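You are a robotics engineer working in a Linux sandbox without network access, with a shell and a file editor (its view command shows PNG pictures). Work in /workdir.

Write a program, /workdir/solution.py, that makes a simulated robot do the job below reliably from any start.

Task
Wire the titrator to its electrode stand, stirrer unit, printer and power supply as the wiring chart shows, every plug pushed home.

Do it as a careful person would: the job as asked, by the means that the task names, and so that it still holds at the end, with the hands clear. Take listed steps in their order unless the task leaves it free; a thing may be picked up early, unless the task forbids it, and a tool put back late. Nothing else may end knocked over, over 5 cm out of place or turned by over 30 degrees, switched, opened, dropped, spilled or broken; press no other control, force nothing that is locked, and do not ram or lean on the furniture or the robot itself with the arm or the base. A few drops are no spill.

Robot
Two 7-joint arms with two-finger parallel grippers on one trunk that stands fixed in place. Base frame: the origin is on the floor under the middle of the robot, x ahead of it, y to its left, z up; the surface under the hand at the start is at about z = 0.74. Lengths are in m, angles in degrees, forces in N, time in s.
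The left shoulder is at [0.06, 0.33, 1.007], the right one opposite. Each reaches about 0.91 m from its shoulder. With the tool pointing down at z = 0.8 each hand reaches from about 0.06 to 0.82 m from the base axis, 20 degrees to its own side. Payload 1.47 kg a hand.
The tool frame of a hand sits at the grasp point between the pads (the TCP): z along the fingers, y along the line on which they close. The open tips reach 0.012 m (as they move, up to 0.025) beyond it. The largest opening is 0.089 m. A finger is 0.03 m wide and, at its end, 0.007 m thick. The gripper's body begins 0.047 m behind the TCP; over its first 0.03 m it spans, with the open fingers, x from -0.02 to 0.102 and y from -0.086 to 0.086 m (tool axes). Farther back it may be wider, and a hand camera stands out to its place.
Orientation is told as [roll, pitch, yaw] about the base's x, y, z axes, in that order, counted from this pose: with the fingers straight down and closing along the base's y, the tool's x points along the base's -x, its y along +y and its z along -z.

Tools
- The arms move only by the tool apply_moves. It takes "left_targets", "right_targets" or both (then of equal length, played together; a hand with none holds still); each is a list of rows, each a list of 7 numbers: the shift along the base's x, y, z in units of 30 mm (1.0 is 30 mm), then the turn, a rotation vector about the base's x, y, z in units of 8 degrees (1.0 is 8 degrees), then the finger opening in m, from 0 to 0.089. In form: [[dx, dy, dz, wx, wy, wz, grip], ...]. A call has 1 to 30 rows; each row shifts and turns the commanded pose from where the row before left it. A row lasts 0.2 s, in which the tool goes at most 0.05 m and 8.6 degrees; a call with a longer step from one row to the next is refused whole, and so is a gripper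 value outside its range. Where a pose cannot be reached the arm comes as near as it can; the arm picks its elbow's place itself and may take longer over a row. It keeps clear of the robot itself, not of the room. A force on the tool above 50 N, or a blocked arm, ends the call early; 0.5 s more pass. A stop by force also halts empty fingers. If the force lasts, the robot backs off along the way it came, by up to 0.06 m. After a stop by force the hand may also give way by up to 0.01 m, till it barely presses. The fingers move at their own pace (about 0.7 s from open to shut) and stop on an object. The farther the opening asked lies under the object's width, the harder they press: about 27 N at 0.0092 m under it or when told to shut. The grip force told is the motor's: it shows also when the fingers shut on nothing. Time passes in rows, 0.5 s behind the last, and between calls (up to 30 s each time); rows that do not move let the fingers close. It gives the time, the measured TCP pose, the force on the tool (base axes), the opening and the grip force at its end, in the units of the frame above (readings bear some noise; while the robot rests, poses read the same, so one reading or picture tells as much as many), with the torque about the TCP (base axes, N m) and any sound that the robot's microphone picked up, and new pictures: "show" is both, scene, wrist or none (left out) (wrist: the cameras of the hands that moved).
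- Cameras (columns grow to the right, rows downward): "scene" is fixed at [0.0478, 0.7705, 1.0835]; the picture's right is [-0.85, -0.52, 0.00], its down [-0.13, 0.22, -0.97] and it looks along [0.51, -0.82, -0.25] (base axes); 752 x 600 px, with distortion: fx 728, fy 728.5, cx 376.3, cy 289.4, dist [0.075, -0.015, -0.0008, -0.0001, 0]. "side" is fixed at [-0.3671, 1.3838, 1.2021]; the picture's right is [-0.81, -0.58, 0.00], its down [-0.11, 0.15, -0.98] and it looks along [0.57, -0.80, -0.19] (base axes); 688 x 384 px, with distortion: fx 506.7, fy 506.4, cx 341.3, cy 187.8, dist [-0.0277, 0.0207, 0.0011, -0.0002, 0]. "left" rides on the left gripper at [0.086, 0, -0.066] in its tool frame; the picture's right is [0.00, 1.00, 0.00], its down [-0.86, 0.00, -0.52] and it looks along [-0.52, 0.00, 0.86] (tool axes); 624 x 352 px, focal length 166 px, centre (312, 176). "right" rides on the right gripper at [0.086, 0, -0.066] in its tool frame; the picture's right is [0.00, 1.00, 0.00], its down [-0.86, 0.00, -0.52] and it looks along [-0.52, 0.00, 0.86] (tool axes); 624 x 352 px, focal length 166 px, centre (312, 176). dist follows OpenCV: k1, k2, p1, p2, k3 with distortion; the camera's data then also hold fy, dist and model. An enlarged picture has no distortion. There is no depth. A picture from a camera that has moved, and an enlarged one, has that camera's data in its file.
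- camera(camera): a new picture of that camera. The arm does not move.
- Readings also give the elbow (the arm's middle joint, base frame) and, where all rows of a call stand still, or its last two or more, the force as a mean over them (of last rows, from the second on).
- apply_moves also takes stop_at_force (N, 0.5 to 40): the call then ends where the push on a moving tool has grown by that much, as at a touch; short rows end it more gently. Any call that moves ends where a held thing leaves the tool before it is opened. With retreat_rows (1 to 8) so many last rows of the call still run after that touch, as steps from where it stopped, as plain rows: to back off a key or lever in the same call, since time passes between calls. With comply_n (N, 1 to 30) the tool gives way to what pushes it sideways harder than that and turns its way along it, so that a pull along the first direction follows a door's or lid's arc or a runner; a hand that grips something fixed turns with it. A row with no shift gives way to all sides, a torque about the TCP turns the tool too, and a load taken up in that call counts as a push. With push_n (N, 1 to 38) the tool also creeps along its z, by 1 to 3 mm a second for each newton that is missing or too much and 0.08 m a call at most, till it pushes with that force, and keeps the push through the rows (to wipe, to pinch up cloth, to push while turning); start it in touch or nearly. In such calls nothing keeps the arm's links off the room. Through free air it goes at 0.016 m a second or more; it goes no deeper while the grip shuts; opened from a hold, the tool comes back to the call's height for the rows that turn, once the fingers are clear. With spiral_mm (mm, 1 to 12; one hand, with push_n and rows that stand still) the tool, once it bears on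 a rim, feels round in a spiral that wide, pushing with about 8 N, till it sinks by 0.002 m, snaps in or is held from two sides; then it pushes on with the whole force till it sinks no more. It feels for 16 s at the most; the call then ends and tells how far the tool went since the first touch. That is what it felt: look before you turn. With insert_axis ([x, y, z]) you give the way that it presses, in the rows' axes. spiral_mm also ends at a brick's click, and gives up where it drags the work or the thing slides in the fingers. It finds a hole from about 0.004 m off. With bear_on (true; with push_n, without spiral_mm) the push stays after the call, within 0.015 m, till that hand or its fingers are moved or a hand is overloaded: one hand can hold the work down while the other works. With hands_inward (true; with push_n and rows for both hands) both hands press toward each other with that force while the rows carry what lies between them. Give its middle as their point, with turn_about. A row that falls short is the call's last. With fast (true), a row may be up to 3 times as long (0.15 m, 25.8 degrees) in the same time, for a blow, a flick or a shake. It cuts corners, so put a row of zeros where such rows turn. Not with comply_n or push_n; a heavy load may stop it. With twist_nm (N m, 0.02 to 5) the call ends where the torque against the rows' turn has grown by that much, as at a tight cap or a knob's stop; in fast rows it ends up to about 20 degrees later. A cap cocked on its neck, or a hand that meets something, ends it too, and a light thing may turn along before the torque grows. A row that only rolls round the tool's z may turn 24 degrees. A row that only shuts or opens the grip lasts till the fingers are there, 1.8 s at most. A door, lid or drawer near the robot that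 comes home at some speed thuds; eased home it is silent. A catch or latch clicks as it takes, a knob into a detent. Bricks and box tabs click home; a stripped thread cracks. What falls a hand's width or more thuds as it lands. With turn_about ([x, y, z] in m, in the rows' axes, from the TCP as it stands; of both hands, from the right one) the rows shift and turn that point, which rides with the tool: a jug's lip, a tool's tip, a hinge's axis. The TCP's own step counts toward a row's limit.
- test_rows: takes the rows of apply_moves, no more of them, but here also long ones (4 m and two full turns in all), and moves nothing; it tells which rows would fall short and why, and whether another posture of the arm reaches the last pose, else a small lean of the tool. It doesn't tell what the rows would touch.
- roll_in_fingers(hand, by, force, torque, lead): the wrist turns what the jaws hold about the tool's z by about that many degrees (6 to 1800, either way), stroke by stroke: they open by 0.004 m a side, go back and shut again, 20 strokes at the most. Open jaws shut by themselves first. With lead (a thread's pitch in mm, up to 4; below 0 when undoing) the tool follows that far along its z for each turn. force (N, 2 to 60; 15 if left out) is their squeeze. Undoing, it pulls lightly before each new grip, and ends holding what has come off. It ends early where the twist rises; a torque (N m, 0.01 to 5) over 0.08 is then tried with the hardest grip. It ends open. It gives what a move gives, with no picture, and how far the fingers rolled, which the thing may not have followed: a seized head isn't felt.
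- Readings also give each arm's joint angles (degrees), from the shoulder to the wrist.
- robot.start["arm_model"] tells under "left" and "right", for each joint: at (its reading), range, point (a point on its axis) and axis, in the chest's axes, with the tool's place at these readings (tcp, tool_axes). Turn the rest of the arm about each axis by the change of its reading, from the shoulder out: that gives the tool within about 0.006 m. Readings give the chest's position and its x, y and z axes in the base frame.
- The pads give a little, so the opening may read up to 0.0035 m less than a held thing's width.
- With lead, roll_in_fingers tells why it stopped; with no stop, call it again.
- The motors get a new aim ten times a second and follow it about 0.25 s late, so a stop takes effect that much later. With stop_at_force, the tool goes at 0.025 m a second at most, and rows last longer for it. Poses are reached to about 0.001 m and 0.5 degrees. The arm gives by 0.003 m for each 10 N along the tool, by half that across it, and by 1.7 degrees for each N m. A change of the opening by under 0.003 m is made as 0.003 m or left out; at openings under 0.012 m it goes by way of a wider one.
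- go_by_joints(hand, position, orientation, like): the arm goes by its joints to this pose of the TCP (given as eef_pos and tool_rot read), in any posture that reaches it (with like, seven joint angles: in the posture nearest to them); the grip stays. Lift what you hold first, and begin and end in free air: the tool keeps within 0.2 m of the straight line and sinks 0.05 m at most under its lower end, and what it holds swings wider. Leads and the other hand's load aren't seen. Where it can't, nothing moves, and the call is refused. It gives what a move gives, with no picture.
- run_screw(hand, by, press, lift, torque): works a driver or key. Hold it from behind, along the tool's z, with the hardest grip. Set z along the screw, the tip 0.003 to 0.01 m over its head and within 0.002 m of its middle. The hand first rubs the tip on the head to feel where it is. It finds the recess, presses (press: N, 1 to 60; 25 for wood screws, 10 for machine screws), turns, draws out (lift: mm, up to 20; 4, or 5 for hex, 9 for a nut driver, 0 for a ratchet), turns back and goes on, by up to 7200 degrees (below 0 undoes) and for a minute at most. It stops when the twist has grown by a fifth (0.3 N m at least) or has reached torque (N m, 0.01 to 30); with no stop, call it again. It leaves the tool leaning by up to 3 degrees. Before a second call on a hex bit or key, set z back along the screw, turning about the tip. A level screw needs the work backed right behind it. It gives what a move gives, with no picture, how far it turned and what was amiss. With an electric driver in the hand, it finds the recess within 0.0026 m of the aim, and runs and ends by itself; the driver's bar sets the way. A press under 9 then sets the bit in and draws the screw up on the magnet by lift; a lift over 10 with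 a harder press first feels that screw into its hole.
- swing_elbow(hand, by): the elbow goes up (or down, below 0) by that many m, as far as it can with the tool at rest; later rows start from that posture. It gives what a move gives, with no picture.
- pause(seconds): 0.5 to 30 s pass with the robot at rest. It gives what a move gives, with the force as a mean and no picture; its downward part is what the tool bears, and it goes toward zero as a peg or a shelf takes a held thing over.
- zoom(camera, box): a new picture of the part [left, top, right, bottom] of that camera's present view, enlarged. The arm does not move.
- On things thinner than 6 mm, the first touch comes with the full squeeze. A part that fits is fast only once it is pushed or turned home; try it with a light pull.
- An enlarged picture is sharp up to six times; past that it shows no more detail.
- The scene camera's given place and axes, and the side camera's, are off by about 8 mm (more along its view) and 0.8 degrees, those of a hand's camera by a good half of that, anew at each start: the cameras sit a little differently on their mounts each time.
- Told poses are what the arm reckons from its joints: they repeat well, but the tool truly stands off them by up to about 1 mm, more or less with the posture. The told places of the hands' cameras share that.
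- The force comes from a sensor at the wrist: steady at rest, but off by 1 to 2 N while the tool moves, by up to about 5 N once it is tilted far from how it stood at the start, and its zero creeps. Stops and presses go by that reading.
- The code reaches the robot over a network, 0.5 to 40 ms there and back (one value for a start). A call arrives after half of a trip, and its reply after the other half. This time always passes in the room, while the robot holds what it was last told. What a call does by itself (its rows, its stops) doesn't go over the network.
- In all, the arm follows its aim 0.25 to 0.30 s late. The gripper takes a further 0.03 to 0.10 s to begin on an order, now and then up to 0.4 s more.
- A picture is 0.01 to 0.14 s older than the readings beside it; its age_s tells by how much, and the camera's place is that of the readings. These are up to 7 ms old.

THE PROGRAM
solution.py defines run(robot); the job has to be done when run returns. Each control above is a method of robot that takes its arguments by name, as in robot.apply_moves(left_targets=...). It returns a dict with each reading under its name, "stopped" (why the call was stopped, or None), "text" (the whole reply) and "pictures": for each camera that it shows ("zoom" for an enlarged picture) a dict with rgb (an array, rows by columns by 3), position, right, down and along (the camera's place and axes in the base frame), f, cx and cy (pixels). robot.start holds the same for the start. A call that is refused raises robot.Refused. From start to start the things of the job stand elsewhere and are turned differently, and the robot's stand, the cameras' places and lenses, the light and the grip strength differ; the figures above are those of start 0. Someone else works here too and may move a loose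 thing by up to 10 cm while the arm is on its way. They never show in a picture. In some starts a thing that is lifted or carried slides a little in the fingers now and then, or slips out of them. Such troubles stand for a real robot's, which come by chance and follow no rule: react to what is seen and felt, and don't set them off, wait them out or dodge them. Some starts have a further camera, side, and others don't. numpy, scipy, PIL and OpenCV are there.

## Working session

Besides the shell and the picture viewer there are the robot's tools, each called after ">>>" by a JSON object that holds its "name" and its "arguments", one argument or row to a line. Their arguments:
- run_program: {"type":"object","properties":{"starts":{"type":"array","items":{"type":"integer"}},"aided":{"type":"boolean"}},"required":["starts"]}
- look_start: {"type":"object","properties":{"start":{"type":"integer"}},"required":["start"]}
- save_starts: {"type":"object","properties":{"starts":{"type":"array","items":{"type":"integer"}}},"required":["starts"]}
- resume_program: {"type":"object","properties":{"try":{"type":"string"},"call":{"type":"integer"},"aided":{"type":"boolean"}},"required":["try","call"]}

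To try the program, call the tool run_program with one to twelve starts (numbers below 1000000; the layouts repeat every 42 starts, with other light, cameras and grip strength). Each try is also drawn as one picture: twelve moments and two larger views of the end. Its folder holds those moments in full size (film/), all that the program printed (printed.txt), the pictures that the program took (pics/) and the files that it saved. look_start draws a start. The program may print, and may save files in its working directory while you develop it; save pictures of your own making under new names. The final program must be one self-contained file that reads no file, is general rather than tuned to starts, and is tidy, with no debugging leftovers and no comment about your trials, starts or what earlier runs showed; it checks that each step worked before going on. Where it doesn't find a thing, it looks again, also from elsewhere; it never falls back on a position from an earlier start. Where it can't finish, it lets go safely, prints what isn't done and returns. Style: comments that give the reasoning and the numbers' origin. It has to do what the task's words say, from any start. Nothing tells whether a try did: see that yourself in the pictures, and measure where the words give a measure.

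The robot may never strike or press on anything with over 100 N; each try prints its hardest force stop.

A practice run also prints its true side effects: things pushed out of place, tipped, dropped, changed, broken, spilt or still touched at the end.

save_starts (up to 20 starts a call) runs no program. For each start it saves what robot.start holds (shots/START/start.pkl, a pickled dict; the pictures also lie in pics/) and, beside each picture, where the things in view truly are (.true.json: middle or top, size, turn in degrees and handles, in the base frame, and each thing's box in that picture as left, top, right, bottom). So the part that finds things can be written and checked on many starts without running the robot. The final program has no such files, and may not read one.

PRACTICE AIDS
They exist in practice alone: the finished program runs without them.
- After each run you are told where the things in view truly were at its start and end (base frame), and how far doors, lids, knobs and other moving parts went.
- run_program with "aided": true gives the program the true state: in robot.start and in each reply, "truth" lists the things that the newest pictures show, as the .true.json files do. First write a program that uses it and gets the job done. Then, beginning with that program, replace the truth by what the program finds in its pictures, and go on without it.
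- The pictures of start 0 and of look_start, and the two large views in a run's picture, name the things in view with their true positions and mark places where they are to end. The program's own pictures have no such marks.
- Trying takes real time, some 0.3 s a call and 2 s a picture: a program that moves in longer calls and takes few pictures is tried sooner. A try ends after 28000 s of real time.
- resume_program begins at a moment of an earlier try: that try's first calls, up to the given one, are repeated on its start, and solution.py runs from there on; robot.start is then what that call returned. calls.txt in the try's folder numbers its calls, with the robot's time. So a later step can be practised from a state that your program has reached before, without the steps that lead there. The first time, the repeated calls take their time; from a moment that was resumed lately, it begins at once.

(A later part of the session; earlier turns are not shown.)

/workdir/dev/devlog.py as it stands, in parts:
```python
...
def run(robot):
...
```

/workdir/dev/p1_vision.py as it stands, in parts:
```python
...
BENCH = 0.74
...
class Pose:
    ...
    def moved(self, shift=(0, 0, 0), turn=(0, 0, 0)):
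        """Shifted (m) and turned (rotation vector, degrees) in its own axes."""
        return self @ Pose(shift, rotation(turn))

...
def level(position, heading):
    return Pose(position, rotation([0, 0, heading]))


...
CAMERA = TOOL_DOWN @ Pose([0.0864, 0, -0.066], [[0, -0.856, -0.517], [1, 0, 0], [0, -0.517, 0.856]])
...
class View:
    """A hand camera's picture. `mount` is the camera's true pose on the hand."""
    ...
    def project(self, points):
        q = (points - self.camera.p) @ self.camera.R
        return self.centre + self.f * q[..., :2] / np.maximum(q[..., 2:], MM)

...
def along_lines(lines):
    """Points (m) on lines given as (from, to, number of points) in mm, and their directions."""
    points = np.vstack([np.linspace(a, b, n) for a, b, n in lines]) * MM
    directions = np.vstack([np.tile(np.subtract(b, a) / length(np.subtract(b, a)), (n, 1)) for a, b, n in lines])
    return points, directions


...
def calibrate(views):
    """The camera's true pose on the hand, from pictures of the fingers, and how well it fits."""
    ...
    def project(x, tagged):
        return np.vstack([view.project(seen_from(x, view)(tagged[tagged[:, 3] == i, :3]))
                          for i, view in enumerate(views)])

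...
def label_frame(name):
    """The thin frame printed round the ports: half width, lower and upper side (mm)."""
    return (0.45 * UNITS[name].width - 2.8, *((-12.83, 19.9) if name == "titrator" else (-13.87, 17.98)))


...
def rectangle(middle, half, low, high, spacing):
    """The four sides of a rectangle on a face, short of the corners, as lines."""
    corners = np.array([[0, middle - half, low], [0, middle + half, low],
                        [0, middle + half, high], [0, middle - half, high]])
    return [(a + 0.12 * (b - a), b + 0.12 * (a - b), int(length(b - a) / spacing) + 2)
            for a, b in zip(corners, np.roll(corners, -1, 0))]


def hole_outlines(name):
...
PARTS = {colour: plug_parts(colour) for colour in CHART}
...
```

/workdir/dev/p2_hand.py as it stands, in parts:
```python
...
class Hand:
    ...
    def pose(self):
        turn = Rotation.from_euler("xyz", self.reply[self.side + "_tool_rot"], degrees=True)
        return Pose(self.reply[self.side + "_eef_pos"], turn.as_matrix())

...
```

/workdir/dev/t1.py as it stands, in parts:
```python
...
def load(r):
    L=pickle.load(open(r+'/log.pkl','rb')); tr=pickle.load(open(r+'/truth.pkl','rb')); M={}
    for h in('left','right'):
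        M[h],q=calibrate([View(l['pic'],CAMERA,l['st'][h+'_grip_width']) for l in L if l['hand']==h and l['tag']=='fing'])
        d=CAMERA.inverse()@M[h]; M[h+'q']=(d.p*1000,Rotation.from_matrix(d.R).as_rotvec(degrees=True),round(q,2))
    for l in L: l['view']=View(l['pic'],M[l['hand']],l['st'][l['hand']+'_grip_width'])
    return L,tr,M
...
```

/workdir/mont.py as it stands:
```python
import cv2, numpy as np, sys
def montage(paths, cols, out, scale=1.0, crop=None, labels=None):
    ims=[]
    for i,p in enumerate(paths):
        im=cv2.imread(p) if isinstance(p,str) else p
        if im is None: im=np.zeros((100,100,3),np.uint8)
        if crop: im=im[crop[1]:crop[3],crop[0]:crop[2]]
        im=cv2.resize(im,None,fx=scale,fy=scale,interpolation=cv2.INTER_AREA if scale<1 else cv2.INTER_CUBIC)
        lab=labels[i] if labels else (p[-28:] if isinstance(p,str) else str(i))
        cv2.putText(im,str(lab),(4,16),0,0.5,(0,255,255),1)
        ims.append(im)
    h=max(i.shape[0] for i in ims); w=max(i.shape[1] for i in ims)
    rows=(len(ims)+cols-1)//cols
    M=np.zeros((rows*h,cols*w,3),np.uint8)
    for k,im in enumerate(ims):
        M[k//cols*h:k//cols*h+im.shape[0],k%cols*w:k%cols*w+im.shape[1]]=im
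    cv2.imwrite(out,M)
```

>>> {"name": "run_program", "arguments": {
  "starts": [0,10,9],
  "aided": true
}}

```text
start 0: the program ran to its end; ended at 154 s after 105 calls; force stops 0; side effects: tw red lead a is still touched; tw yellow lead is still touched; picture: runs/008_start0/film.png
truly, at the start (base frame, m): red lead middle [0.427, 0.01, 0.744]; red plug middle [0.532, 0.068, 0.747], turned -74.0 degrees; red plug middle [0.535, 0.003, 0.747], turned -76.0 degrees; yellow lead middle [0.477, 0.409, 0.742]; yellow plug middle [0.584, 0.378, 0.746], turned -121.0 degrees; yellow plug middle [0.556, 0.33, 0.746], turned -121.0 degrees; blue lead middle [0.457, -0.266, 0.742]; blue plug middle [0.563, -0.236, 0.746], turned -89.0 degrees; blue plug middle [0.564, -0.292, 0.746], turned -89.0 degrees; black lead middle [0.509, 0.022, 0.742]; black plug middle [0.616, -0.005, 0.746], turned -120.0 degrees; black plug middle [0.586, -0.056, 0.746], turned -114.0 degrees; printer middle [0.727, -0.208, 0.787], turned -96.0 degrees; power supply middle [0.697, -0.349, 0.779], turned -101.0 degrees
truly, at the end (base frame, m): red lead middle [0.478, 0.204, 0.764]; red plug middle [0.578, 0.304, 0.859], turned -92.0 degrees; red plug middle [0.538, 0.017, 0.747], turned -160.0 degrees; yellow lead middle [0.598, 0.209, 0.825]; yellow plug middle [0.645, 0.021, 0.785], turned -102.0 degrees; yellow plug middle [0.645, 0.216, 0.785], turned -102.0 degrees; blue lead middle [0.457, -0.266, 0.742]; blue plug middle [0.563, -0.236, 0.746], turned -89.0 degrees; blue plug middle [0.564, -0.292, 0.746], turned -89.0 degrees; black lead middle [0.509, 0.022, 0.742]; black plug middle [0.616, -0.005, 0.746], turned -120.0 degrees; black plug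 middle [0.586, -0.056, 0.746], turned -115.0 degrees; electrode stand middle [0.738, 0.33, 0.85], turned -90.0 degrees; stirrer unit middle [0.733, 0.205, 0.779], turned -96.0 degrees; titrator middle [0.735, -0.005, 0.821], turned -92.0 degrees; power supply middle [0.697, -0.349, 0.779], turned -101.0 degrees
old [  9.55   0.04 -27.3 ] [-0.9   0.68 -0.1 ] 0.71 face [664.96  -4.34 785.04] [-0.1  -0.08 -0.96] 0.85 tip [-9.41 -0.77  0.65] [-0.14  1.97  0.03]
   landed [ 0.29  0.24 -0.09] [ 0.2  -0.02  0.07] then [ 0.29  0.24 -0.19] [0.2  0.08 0.07]
    [77] [-0.01  0.17 -0.49] [0.2  0.08 0.07] F [-0.2 -0.1  0. ] [] 
    [78] [ 2.18  0.6  -0.62] [0.2  0.08 0.07] F [-0.01  0.09 -0.4 ] [] 
    [79] [ 4.    0.03 -0.34] [0.2  0.08 0.07] F [-1.    0.08 -0.19] [] 
    [80] [ 4.1  -0.07 -0.24] [0.2  0.28 0.06] F [-5.7   0.93  1.25] [] 
    [81] [ 6.27 -0.08 -3.06] [ 0.2   0.58 -0.14] F [-3.13 -0.8  -3.15] [] 
    [82] [ 7.66 -0.06 -3.18] [ 0.1   0.78 -0.14] F [-5.42 -0.62 -2.53] [] 
    [83] [ 8.37 -0.35 -3.38] [ 0.2   0.78 -0.15] F [-6.63  0.47 -2.13] [] 
    [84] [10.46 -0.32 -3.61] [ 0.1   0.68 -0.14] F [-6.13 -0.13 -2.33] [] 
    [85] [10.67 -0.32 -3.41] [ 0.2   0.98 -0.15] F [-12.03   1.21  -0.78] [] 
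    [86] [10.87 -0.41 -3.41] [ 0.3   1.18 -0.15] F [-14.84   2.58   0.24] [] 
    [87] [11.88 -0.89 -3.02] [ 0.4   1.78 -0.17] F [-25.86   6.26   3.11] [] 
[88]  after hold [ 10.38   0.2  -28.33] [-0.95 -1.25  0.45] 0.51 face moved [ 0.51 -0.42  0.3 ] [ 0.14 -0.18  0.13] 0.82 shoulder [ 0.56  0.19 -4.22] [0.29 0.09 0.2 ]
   pull [89] [12.08 -0.89 -3.12] [ 0.4   1.48 -0.16] F [-20.65   4.31   1.38] [] 
   pull [90] [12.08 -0.79 -3.22] [ 0.3   1.18 -0.15] F [-15.24   2.67   0.04] [] 
   pull [91] [11.97 -0.8  -3.32] [ 0.2   0.88 -0.15] F [-10.84   1.42  -1.19] [] 
   pull [92] [11.87 -0.7  -3.42] [ 0.1   0.78 -0.14] F [-7.43  0.15 -2.31] [] 
   pull [93] [11.77 -0.6  -3.52] [ 0.    0.48 -0.14] F [-2.32 -2.   -4.24] [] 
[94]  after hold [ 10.09   0.09 -28.03] [-0.87 -0.89  0.12] 0.53 face moved [ 0.52 -0.58  0.46] [ 0.13 -0.17  0.15] 0.83 shoulder [ 0.79  0.06 -4.  ] [-0.12 -0.84 -0.17]
[98] red electrode stand [(0.85, '[537.     5.68 746.5 ] [ 0.  0. 10.]'), (0.83, '[534.    68.68 746.5 ] [ 0.  0. 20.]')]
[100]  hover [-2.79  0.03 -0.2 ] -4.467131956999474 0.9080459770114943
[101]  down [0.9  0.71 0.3 ] [ 0.3  -0.3   0.47] None
[103]  held 0.0159 [  6.11  -0.   -20.93] [0. 0. 0.] | [  9.05   0.16 -24.13] [-0.68  0.98  0.7 ] 0.56
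Traceback (most recent call last):
  File "solution.py", line 826, in run
    try: _run(LOG)
         ~~~~^^^^^
  File "solution.py", line 771, in run
    s = name_faces(search_faces(view, [name], face, 0.05, 0.04, 21))[name]
        ~~~~~~~~~~~~~~~~~~~~~~~~~~~~~~~~~~~~~~~~~~~~~~~~~~~~~~~~~~~~^^^^^^
KeyError: 'electrode stand'

calls 106 real 202

start 10: the program ran to its end; ended at 328 s after 244 calls; force stops 0; side effects: tw blue lead b is still touched; picture: runs/008_start10/film.png
truly, at the start (base frame, m): red lead middle [0.341, 0.195, 0.743]; red plug middle [0.454, 0.208, 0.746], turned -96.0 degrees; red plug middle [0.445, 0.154, 0.746], turned -98.0 degrees; yellow lead middle [0.283, 0.324, 0.743]; yellow plug middle [0.398, 0.359, 0.746], turned -88.0 degrees; yellow plug middle [0.382, 0.297, 0.747], turned -85.0 degrees; blue lead middle [0.276, -0.174, 0.742]; blue plug middle [0.38, -0.141, 0.746], turned -88.0 degrees; blue plug middle [0.383, -0.197, 0.746], turned -88.0 degrees; black lead middle [0.324, -0.007, 0.742]; black plug middle [0.433, 0.007, 0.746], turned -98.0 degrees; black plug middle [0.426, -0.049, 0.746], turned -98.0 degrees; printer middle [0.539, -0.154, 0.787], turned -89.0 degrees; stirrer unit middle [0.578, 0.257, 0.779], turned -88.0 degrees; titrator middle [0.57, 0.055, 0.821], turned -87.0 degrees; electrode stand middle [0.568, 0.394, 0.85], turned -77.0 degrees
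truly, at the end (base frame, m): red lead middle [0.381, 0.246, 0.746]; red plug middle [0.486, 0.374, 0.748], turned -51.0 degrees; red plug middle [0.495, 0.143, 0.746], turned -117.0 degrees; yellow lead middle [0.372, 0.152, 0.751]; yellow plug middle [0.405, 0.344, 0.746], turned -4.0 degrees; yellow plug middle [0.505, 0.074, 0.785], turned -89.0 degrees; blue lead middle [0.369, -0.067, 0.793]; blue plug middle [0.498, -0.155, 0.783], turned -87.0 degrees; blue plug middle [0.423, 0.008, 0.858], turned -91.0 degrees; black lead middle [0.324, -0.007, 0.742]; black plug middle [0.433, 0.007, 0.746], turned -98.0 degrees; black plug middle [0.426, -0.049, 0.746], turned -98.0 degrees; titrator middle [0.589, 0.056, 0.821], turned -90.0 degrees; printer middle [0.589, -0.154, 0.787], turned -90.0 degrees; stirrer unit middle [0.588, 0.259, 0.779], turned -89.0 degrees; electrode stand middle [0.581, 0.398, 0.85], turned -78.0 degrees
85 -0.11] F [-13.62  -0.62   2.21] [] 
    [213] [11.27 -0.55 -1.74] [ 0.04  0.85 -0.01] F [-6.3   0.66 -4.94] [] 
    [214] [12.45 -0.57 -2.17] [-0.06  0.95 -0.01] F [-9.28  0.4  -3.39] [] 
    [215] [19.76 -0.85 -1.01] [-0.02  0.65 -0.21] F [-3.66 -0.18 -5.03] [] 
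    [216] [24.08 -0.9  -0.13] [-0.04  0.65 -0.11] F [-4.25  0.33 -4.52] [] 
    [217] [29.22 -0.46  0.68] [-0.02  0.65 -0.21] F [-4.52 -0.07 -4.76] [] 
    [218] [33.72 -1.51  1.59] [-0.02  0.65 -0.21] F [-4.62  0.24 -4.07] [] 
    [219] [39.83 -0.78  2.05] [-0.04  0.65 -0.11] F [-4.2  -0.17 -4.2 ] [] 
    [220] [43.44 -0.72  2.92] [-0.04  0.65 -0.11] F [-5.03  0.54 -4.03] [] 
    [221] [49.65 -0.89  4.  ] [-0.02  0.65 -0.21] F [-3.38 -0.08 -4.89] [] 
    [222] [54.72 -0.75  4.59] [-0.04  0.55 -0.11] F [-4.11 -0.07 -4.09] [] 
    [223] [58.16 -1.09  5.24] [-0.04  0.65 -0.11] F [-5.47  0.35 -3.19] [] 
    [224] [59.93 -0.21  5.61] [0.03 1.15 0.08] F [-12.71   0.75  -1.5 ] [] 
    [225] [61.52  0.77  5.86] [-0.09  1.55  0.18] F [-21.03   0.96   0.53] [] 
    [226] [62.53  0.76  5.92] [-0.19  2.15  0.18] F [-30.3   -1.01   3.94] [] 
[227]  after hold [ 10.77   0.21 -23.19] [-0.7  -3.88  0.43] 0.51 face moved [53.66  1.33 -1.54] [-0.   -0.04 -0.84] 1.0 shoulder [ 0.21 -0.28 -3.73] [-0.52  7.24  1.44]
   pull [228] [62.53  0.76  5.92] [-0.17  1.95  0.08] F [-27.06  -0.76   2.73] [] 
   pull [229] [62.46  0.66  5.7 ] [-0.09  1.65  0.18] F [-22.36   0.48   1.23] [] 
   pull [230] [62.37  0.66  5.59] [0.01 1.35 0.18] F [-17.1    1.61  -0.58] [] 
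   pull [231] [62.27  0.66  5.57] [-0.07  1.15  0.08] F [-11.22   1.22  -3.9 ] [] 
   pull [232] [62.19  0.66  5.46] [0.01 0.85 0.18] F [-6.38  2.45 -5.58] [] 
[233]  after hold [ 13.18   0.14 -25.53] [-0.27 -8.23  0.5 ] 0.51 face moved [68.55 -0.18 -1.01] [-0.   -0.02  0.66] 0.36 shoulder [-12.43   1.3   -5.64] [ 0.14  1.54 -0.07]
[237] blue titrator [(0.82, '[ 386.   -198.23  746.5 ] [0. 0. 0.]')]
[239]  hover [ 0.47  0.5  -0.51] 2.543087667819972 0.9444444444444444
[240]  down [ 0.73  0.01 -0.1 ] [ 0.    0.2  -0.24] None
[242]  held 0.0161 [  6.21   0.   -20.39] [0. 0. 0.] | [  7.4    0.3  -21.31] [-0.22  0.13  0.39] 0.57
Traceback (most recent call last):
  File "solution.py", line 826, in run
    try: _run(LOG)
         ~~~~^^^^^
  File "solution.py", line 771, in run
    s = name_faces(search_faces(view, [name], face, 0.05, 0.04, 21))[name]
        ~~~~~~~~~~~~~~~~~~~~~~~~~~~~~~~~~~~~~~~~~~~~~~~~~~~~~~~~~~~~^^^^^^
KeyError: 'titrator'

calls 245 real 415

start 9: the program ran to its end; ended at 140 s after 98 calls; force stops 0; side effects: tw red lead a is still touched; picture: runs/008_start9/film.png
truly, at the start (base frame, m): red lead middle [0.34, 0.138, 0.743]; red plug middle [0.436, 0.194, 0.747], turned -76.0 degrees; red plug middle [0.454, 0.141, 0.746], turned -75.0 degrees; yellow lead middle [0.366, 0.276, 0.742]; yellow plug middle [0.444, 0.355, 0.746], turned -59.0 degrees; yellow plug middle [0.474, 0.308, 0.746], turned -62.0 degrees; blue lead middle [0.373, -0.127, 0.742]; blue plug middle [0.476, -0.163, 0.746], turned -123.0 degrees; blue plug middle [0.446, -0.209, 0.746], turned -123.0 degrees; black lead middle [0.368, -0.082, 0.744]; black plug middle [0.471, -0.032, 0.746], turned -81.0 degrees; black plug middle [0.474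, -0.087, 0.747], turned -84.0 degrees; printer middle [0.638, -0.105, 0.787], turned -90.0 degrees; titrator middle [0.613, 0.099, 0.821], turned -95.0 degrees; power supply middle [0.638, -0.23, 0.779], turned -90.0 degrees
truly, at the end (base frame, m): red lead middle [0.38, 0.326, 0.763]; red plug middle [0.472, 0.428, 0.859], turned -90.0 degrees; red plug middle [0.456, 0.145, 0.746], turned -146.0 degrees; yellow lead middle [0.37, 0.226, 0.745]; yellow plug middle [0.447, 0.352, 0.746], turned -40.0 degrees; yellow plug middle [0.507, 0.144, 0.749], turned -120.0 degrees; blue lead middle [0.373, -0.127, 0.742]; blue plug middle [0.476, -0.163, 0.746], turned -123.0 degrees; blue plug middle [0.446, -0.209, 0.746], turned -123.0 degrees; black lead middle [0.368, -0.082, 0.744]; black plug middle [0.471, -0.032, 0.746], turned -81.0 degrees; black plug middle [0.474, -0.087, 0.747], turned -84.0 degrees; electrode stand middle [0.63, 0.429, 0.85], turned -91.0 degrees; stirrer unit middle [0.638, 0.306, 0.779], turned -90.0 degrees; titrator middle [0.613, 0.099, 0.821], turned -95.0 degrees; power supply middle [0.638, -0.23, 0.779], turned -90.0 degrees
539.72 104.82 786.71] [ 0.01  0.02 -4.69] 0.78 tip [-5.95 -1.35 -2.6 ] [-0.02 -2.72 -0.08]
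   landed [-0.46  0.12 -0.02] [ 0.41 -0.26 -0.05] then [-0.37  0.32 -0.11] [ 0.41 -0.26 -0.05]
[70]  standoff hold [ 18.19  -0.56 -24.21] [0.19 2.87 0.58] 0.44 face [541.4  104.44 785.89] [ 0.02 -0.02 -5.13] 0.71 tip [-6.1   0.65 -2.08] [0.45 8.34 0.63]
   landed [0.31 0.62 0.52] [-0.22  0.17  0.21] then [0.4  0.63 0.42] [-0.22  0.17  0.21]
    [73] [-1.14 -0.21 -0.51] [-0.22  0.47  0.21] F [-5.51 -0.56  1.48] [] 
    [74] [-1.02 -0.3  -0.41] [-0.22  0.67  0.21] F [-10.47  -0.37   3.13] [] 
    [75] [-0.93 -0.29 -0.62] [-0.22  0.77  0.21] F [-12.69   0.01   3.84] [] 
    [76] [-0.78 -0.16 -1.33] [-0.12  1.07  0.21] F [-16.43   0.63   4.83] [] 
    [77] [-0.65 -0.14 -2.83] [-0.22  1.37  0.21] F [-19.42   0.24   4.48] [] 
    [78] [-0.1  -0.18 -3.86] [-0.12  1.77  0.22] F [-22.83   0.51   3.25] [] 
    [79] [ 0.14 -0.14 -4.98] [-0.12  1.97  0.22] F [-24.34   0.87   1.93] [] 
    [80] [ 1.1  -0.44 -6.63] [-0.13  2.27  0.12] F [-27.02   0.52   0.06] [] 
[81]  after hold [ 17.65  -0.53 -23.09] [ 0.01 -0.41  0.18] 0.43 face moved [-0.51 -0.05  0.04] [-0.02  0.02  0.31] 0.64 shoulder [-10.85   0.07  -5.32] [-0.27 -1.06 -0.54]
   pull [82] [ 1.09 -0.44 -6.83] [-0.12  2.07  0.22] F [-20.91   0.74  -2.15] [] 
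   pull [83] [ 0.98 -0.45 -6.92] [-0.13  1.97  0.12] F [-15.62   0.08  -4.42] [] 
   pull [84] [ 0.72 -0.18 -5.61] [-0.12  1.77  0.22] F [-11.38   0.41  -5.44] [] 
   pull [85] [ 0.71 -0.4  -4.2 ] [-0.22  1.37  0.21] F [-10.41   0.19  -2.48] [] 
   pull [86] [ 0.59 -0.62 -3.1 ] [-0.22  0.97  0.21] F [-7.22 -0.01 -1.54] [] 
[87]  after hold [ 22.1   -0.31 -21.87] [ -0.78 -11.52   0.15] 0.8 face moved [ 1.18  0.36 -0.69] [-0.02  0.   -0.04] 0.96 shoulder [-8.54 -0.61  3.93] [ -1.12 -13.47  -0.16]
[91] red electrode stand [(0.74, '[436.  193.1 746.5] [ 0.  0. 10.]'), (0.63, '[453.  142.1 746.5] [ 0.  0. 20.]')]
[93]  hover [-1.08 -0.86 -0.12] 4.133501717871516 0.9404761904761905
[94]  down [ 0.52  0.01 -0.4 ] [-0.3  -0.2  -0.03] None
[96]  held 0.016 [  6.31   0.   -20.12] [0. 0. 0.] | [  9.96  -0.5  -24.26] [ 0.22 -2.09  0.3 ] 0.59
Traceback (most recent call last):
  File "solution.py", line 826, in run
    try: _run(LOG)
         ~~~~^^^^^
  File "solution.py", line 771, in run
    s = name_faces(search_faces(view, [name], face, 0.05, 0.04, 21))[name]
        ~~~~~~~~~~~~~~~~~~~~~~~~~~~~~~~~~~~~~~~~~~~~~~~~~~~~~~~~~~~~^^^^^^
KeyError: 'electrode stand'

calls 99 real 175
```

```bash
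cd /workdir && ls runs/008_start0 runs/008_start0/pics | head -50; head -52 runs/008_start0/printed.txt | cut -c1-200
```

```text
runs/008_start0:
calls.pkl
calls.txt
film
film.png
pics
printed.txt
solution.py

runs/008_start0/pics:
000_left.json
000_left.png
000_right.json
000_right.png
000_scene.json
000_scene.png
000_side.json
000_side.png
004_zoom.json
004_zoom.png
007_zoom.json
007_zoom.png
010_zoom.json
010_zoom.png
011_zoom.json
011_zoom.png
017_zoom.json
017_zoom.png
019_zoom.json
019_zoom.png
023_zoom.json
023_zoom.png
024_zoom.json
024_zoom.png
029_left.json
029_left.png
032_zoom.json
032_zoom.png
035_zoom.json
035_zoom.png
038_zoom.json
038_zoom.png
040_zoom.json
040_zoom.png
043_zoom.json
043_zoom.png
065_zoom.json
065_zoom.png
072_zoom.json
072_zoom.png
left calibrated 0.95
right calibrated 0.93
{'titrator': '[662.    -9.37 786.  ] [0. 0. 0.]', 'printer': '[ 652.65 -200.92  786.  ] [ 0.  0. -6.]', 'stirrer unit': '[656.52 205.76 786.  ] [ 0.  0. -6.]', 'power supply': '[ 626.75 -334.8   786. 
[23] yellow stirrer unit [(0.84, '[558.   329.94 746.5 ] [  0.   0. -30.]'), (0.83, '[586.   376.94 746.5 ] [  0.   0. -30.]')]
[25]  hover [-1.52 -1.3  -0.6 ] -0.7633164696838954 0.8953488372093024
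[26]  down [-0.5   1.39 -0.1 ] [ 0.   -0.4   0.16] None
[28]  held 0.0159 [  7.7   -0.   -20.42] [0. 0. 0.] | [  9.6    0.09 -24.1 ] [-0.92 -0.71 -0.47] 0.64
[30]  face 0.74 [655.4  205.19 786.  ] [ 0.  0. -3.] [657.13 205.74 785.89] [-0.04  0.03 -3.75] 0.75
[32]  standoff hold [ 11.55   0.07 -25.91] [-0.76 -2.55 -0.36] 0.77 face [656.24 205.51 785.43] [ 0.   -0.01 -4.08] 1.0 tip [-9.   -0.99 -0.44] [ 0.42 -1.7   0.22]
   landed [-0.97  0.06  0.83] [-0.18  0.16  0.2 ] then [-1.14 -0.06  0.43] [-0.18  0.16  0.2 ]
[35]  standoff hold [ 11.58   0.03 -25.95] [-0.34 -2.71 -0.24] 0.83 face [656.01 205.36 785.71] [-0.    0.01 -3.95] 0.82 tip [-8.61  0.16  0.93] [ 0.17 -0.06  0.14]
   landed [0.82 0.07 0.36] [ 0.25 -0.01  0.2 ] then [0.82 0.07 0.36] [ 0.25 -0.01  0.2 ]
    [38] [ 0.75  0.22 -0.04] [ 0.25 -0.01  0.2 ] F [-0.48 -0.23 -0.12] [] 
    [39] [2.46 0.03 0.14] [ 0.25 -0.01  0.2 ] F [-0.47 -0.33 -0.22] [] 
    [40] [4.83 0.58 0.15] [ 0.25 -0.01  0.2 ] F [-0.8  -0.15  0.16] [] 
    [41] [ 5.58 -0.17  0.29] [0.25 0.09 0.2 ] F [-2.98 -0.49 -0.04] [] 
    [42] [ 5.68 -0.26  0.4 ] [0.35 0.39 0.1 ] F [-10.12   1.07   2.52] [] 
    [43] [ 5.8  -0.46  0.2 ] [0.35 0.59 0.1 ] F [-13.74   2.05   3.44] [] 
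    [44] [ 6.55 -1.01 -0.06] [0.35 0.89 0.09] F [-18.62   2.34   4.51] [] 
    [45] [ 9.18 -2.25 -0.93] [ 0.16  0.59 -0.  ] F [-14.95   0.06   2.19] [] 
    [46] [10.71 -2.46 -1.25] [ 0.16  0.69 -0.  ] F [-15.27   0.24   2.28] [] 
    [47] [14.26 -1.82 -0.69] [ 0.16  0.49 -0.1 ] F [-13.37   0.46   2.07] [] 
    [48] [15.85 -4.53 -0.9 ] [ 0.17  0.98 -0.3 ] F [-19.7   -1.25   2.48] [] 
    [49] [23.78 -5.35 -4.12] [-0.22  0.88 -0.5 ] F [-8.34 -4.7  -5.97] [] 
    [50] [25.67 -6.73 -4.02] [-0.11  1.28 -0.6 ] F [-17.49  -3.66  -2.81] [] 
    [51] [26.95 -6.64 -3.66] [-0.11  1.68 -0.6 ] F [-27.53  -2.28  -0.19] [] 
[52]  after hold [ 13.12   0.08 -28.05] [-0.49 -9.51 -0.15] 0.62 face moved [16.48  0.    0.  ] [ 0.   -0.01 -0.  ] 0.0 shoulder [-0.   -6.99 -5.76] [-0.38 -5.06 -0.61]
   pull [53] [26.95 -6.64 -3.76] [-0.11  1.48 -0.6 ] F [-22.22  -2.65  -1.74] [] 
   pull [54] [26.96 -6.64 -3.96] [-0.11  1.18 -0.6 ] F [-16.39  -3.19  -3.26] [] 
   pull [55] [26.86 -6.55 -4.07] [-0.21  0.88 -0.6 ] F [-10.73  -5.45  -5.38] [] 
   pull [56] [26.32 -5.79 -4.3 ] [-0.21  0.68 -0.6 ] F [-6.37 -5.38 -6.38] [] 
   pull [57] [25.6  -4.03 -4.14] [-0.12  0.48 -0.5 ] F [-3.34 -3.88 -6.74] [] 
[58]  after hold [ 13.46   0.09 -28.38] [ -0.5  -10.32  -0.34] 0.65 face moved [15.97  0.    0.  ] [ 0.   -0.01 -0.  ] 0.0 shoulder [-0.   -4.32 -5.74] [-0.42 -7.12 -0.61]
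[62] yellow titrator [(0.8, '[588.   368.77 746.5 ] [ 0.  0. 30.]')]
[64]  hover [ 0.81  2.72 -0.39] 1.9719098250685667 0.9047619047619048
[65]  down [ 0.63 -0.3   0.2 ] [0.   0.   0.23] None
[67]  held 0.0159 [  6.37   0.   -20.7 ] [0. 0. 0.] | [  8.82   0.07 -23.99] [-0.48 -0.47 -0.04] 0.67
[69]  face 0.78 [666.  -5. 786.] [0. 0. 0.] [662.35  -5.26 788.94] [ 0.21 -0.14 -0.53] 0.84
[71]  standoff hold [ 10.85   0.1  -28.59] [-0.63 -1.34 -0.22] 0.77 face [664.18  -4.99 784.29] [ 0.   -0.03 -0.94] 0.76 tip [-11.46   0.04   0.42] [-0.2  -0.92  0.18]
   landed [0.78 1.3  0.38] [ 0.07 -0.04 -0.19] then [ 0.19 -0.01  0.59] [ 0.07 -0.14 -0.09]
[74]  standoff hold [  9.55   0.04 -27.3 ] [-0.9   0.68 -0.1 ] 0.71 face [664.96  -4.34 785.04] [-0.1  -0.08 -0.96] 0.85 tip [-9.41 -0.77  0.65] [-0.14  1.97  0.03]
   landed [ 0.29  0.24 -0.09] [ 0.2  -0.02  0.07] then [ 0.29  0.24 -0.19] [0.2  0.08 0.07]
    [77] [-0.01  0.17 -0.49] [0.2  0.08 0.07] F [-0.2 -0.1  0. ] [] 
    [78] [ 2.18  0.6  -0.62] [0.2  0.08 0.07] F [-0.01  0.09 -0.4 ] [] 
    [79] [ 4.    0.03 -0.34] [0.2  0.08 0.07] F [-1.    0.08 -0.19] [] 
    [80] [ 4.1  -0.07 -0.24] [0.2  0.28 0.06] F [-5.7   0.93  1.25] [] 
    [81] [ 6.27 -0.08 -3.06] [ 0.2   0.58 -0.14] F [-3.13 -0.8  -3.15] [] 
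    [82] [ 7.66 -0.06 -3.18] [ 0.1   0.78 -0.14] F [-5.42 -0.62 -2.53] [] 
    [83] [ 8.37 -0.35 -3.38] [ 0.2   0.78 -0.15] F [-6.63  0.47 -2.13] [] 
    [84] [10.46 -0.32 -3.61] [ 0.1   0.68 -0.14] F [-6.13 -0.13 -2.33] [] 
    [85] [10.67 -0.32 -3.41] [ 0.2   0.98 -0.15] F [-12.03   1.21  -0.78] [] 
    [86] [10.87 -0.41 -3.41] [ 0.3   1.18 -0.15] F [-14.84   2.58   0.24] [] 
```

```bash
cd /workdir && cat > dev/rp.py <<'E'
"""offline access to a recorded run"""
import sys,glob,pickle,time; sys.path.insert(0,'dev'); sys.path.insert(0,'.')
import p1_vision as V
from p1_vision import *
from mont import montage
np.set_printoptions(precision=2,suppress=True,linewidth=220)
def fmt(p): return '%s %s' % (p.p * 1e3, Rotation.from_matrix(p.R).as_rotvec(degrees=True))
def tface(t): return level([*t['centre'][:2],BENCH+.046],t['yaw']+90).moved([-.07,0,0])
class Rec:
    def __init__(s,run):
        if not run.startswith('runs/'): run='runs/'+run
        s.run=run; s.log=pickle.load(open(run+'/calls.pkl','rb')); s.mount={}
        for h in('left','right'):
            s.mount[h]=CAMERA
            idx=[i for i,(n,kw,r) in enumerate(s.log) if n=='zoom' and kw['camera']==h][:2]
            if idx: s.mount[h]=calibrate([s.view(i) for i in idx])[0]
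    def st(s,i):
        while not(isinstance(s.log[i][2],dict) and 'left_grip_width' in s.log[i][2]): i-=1
        return s.log[i][2]
    def pics(s): return [i for i,(n,kw,r) in enumerate(s.log) if n in('zoom','camera')]
    def view(s,i):
        n,kw,r=s.log[i]; h=kw['camera']
        return View(r['pictures']['zoom' if n=='zoom' else h],s.mount[h],s.st(i)[h+'_grip_width'])
    def truth(s,i,name): return [t for t in s.log[i][2].get('truth') or [] if t['name']==name]
def img(v,s=1): return cv2.resize(v.rgb[...,::-1].astype(np.uint8),None,fx=s,fy=s,interpolation=cv2.INTER_CUBIC)
def draw(v,c,pose,im,col=(0,255,0),s=1):
    for cloud in PARTS[c]:
        h=cv2.convexHull((v.project(pose(cloud))*s+(s-1)/2).astype(np.float32))
        cv2.polylines(im,[(h*16).round().astype(np.int32)],True,col,1,cv2.LINE_AA,4)
def drawface(v,n,pose,im,col=(255,0,255),s=1):
    for pts in (along_lines(rectangle(0,*label_frame(n),2.5))[0],hole_outlines(n)[0]):
        for u in v.project(pose(pts))*s+(s-1)/2: cv2.circle(im,tuple((u*16).round().astype(int)),12,col,-1,cv2.LINE_AA,4)
if __name__=='__main__':
    R=Rec(sys.argv[1]); idx=eval(sys.argv[2]) if len(sys.argv)>2 else R.pics(); sc=float(sys.argv[3]) if len(sys.argv)>3 else 1
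    idx=[i for i in idx if i in R.pics()]
    montage([img(R.view(i)) for i in idx],int(3/sc),'v/m1.png',sc,labels=idx)
E
rm -f v/m1.png; python3 dev/rp.py 008_start0 "[25,28,30,32,52,58,67,69,74,88,103,105]"
```

```text
(no output)
```

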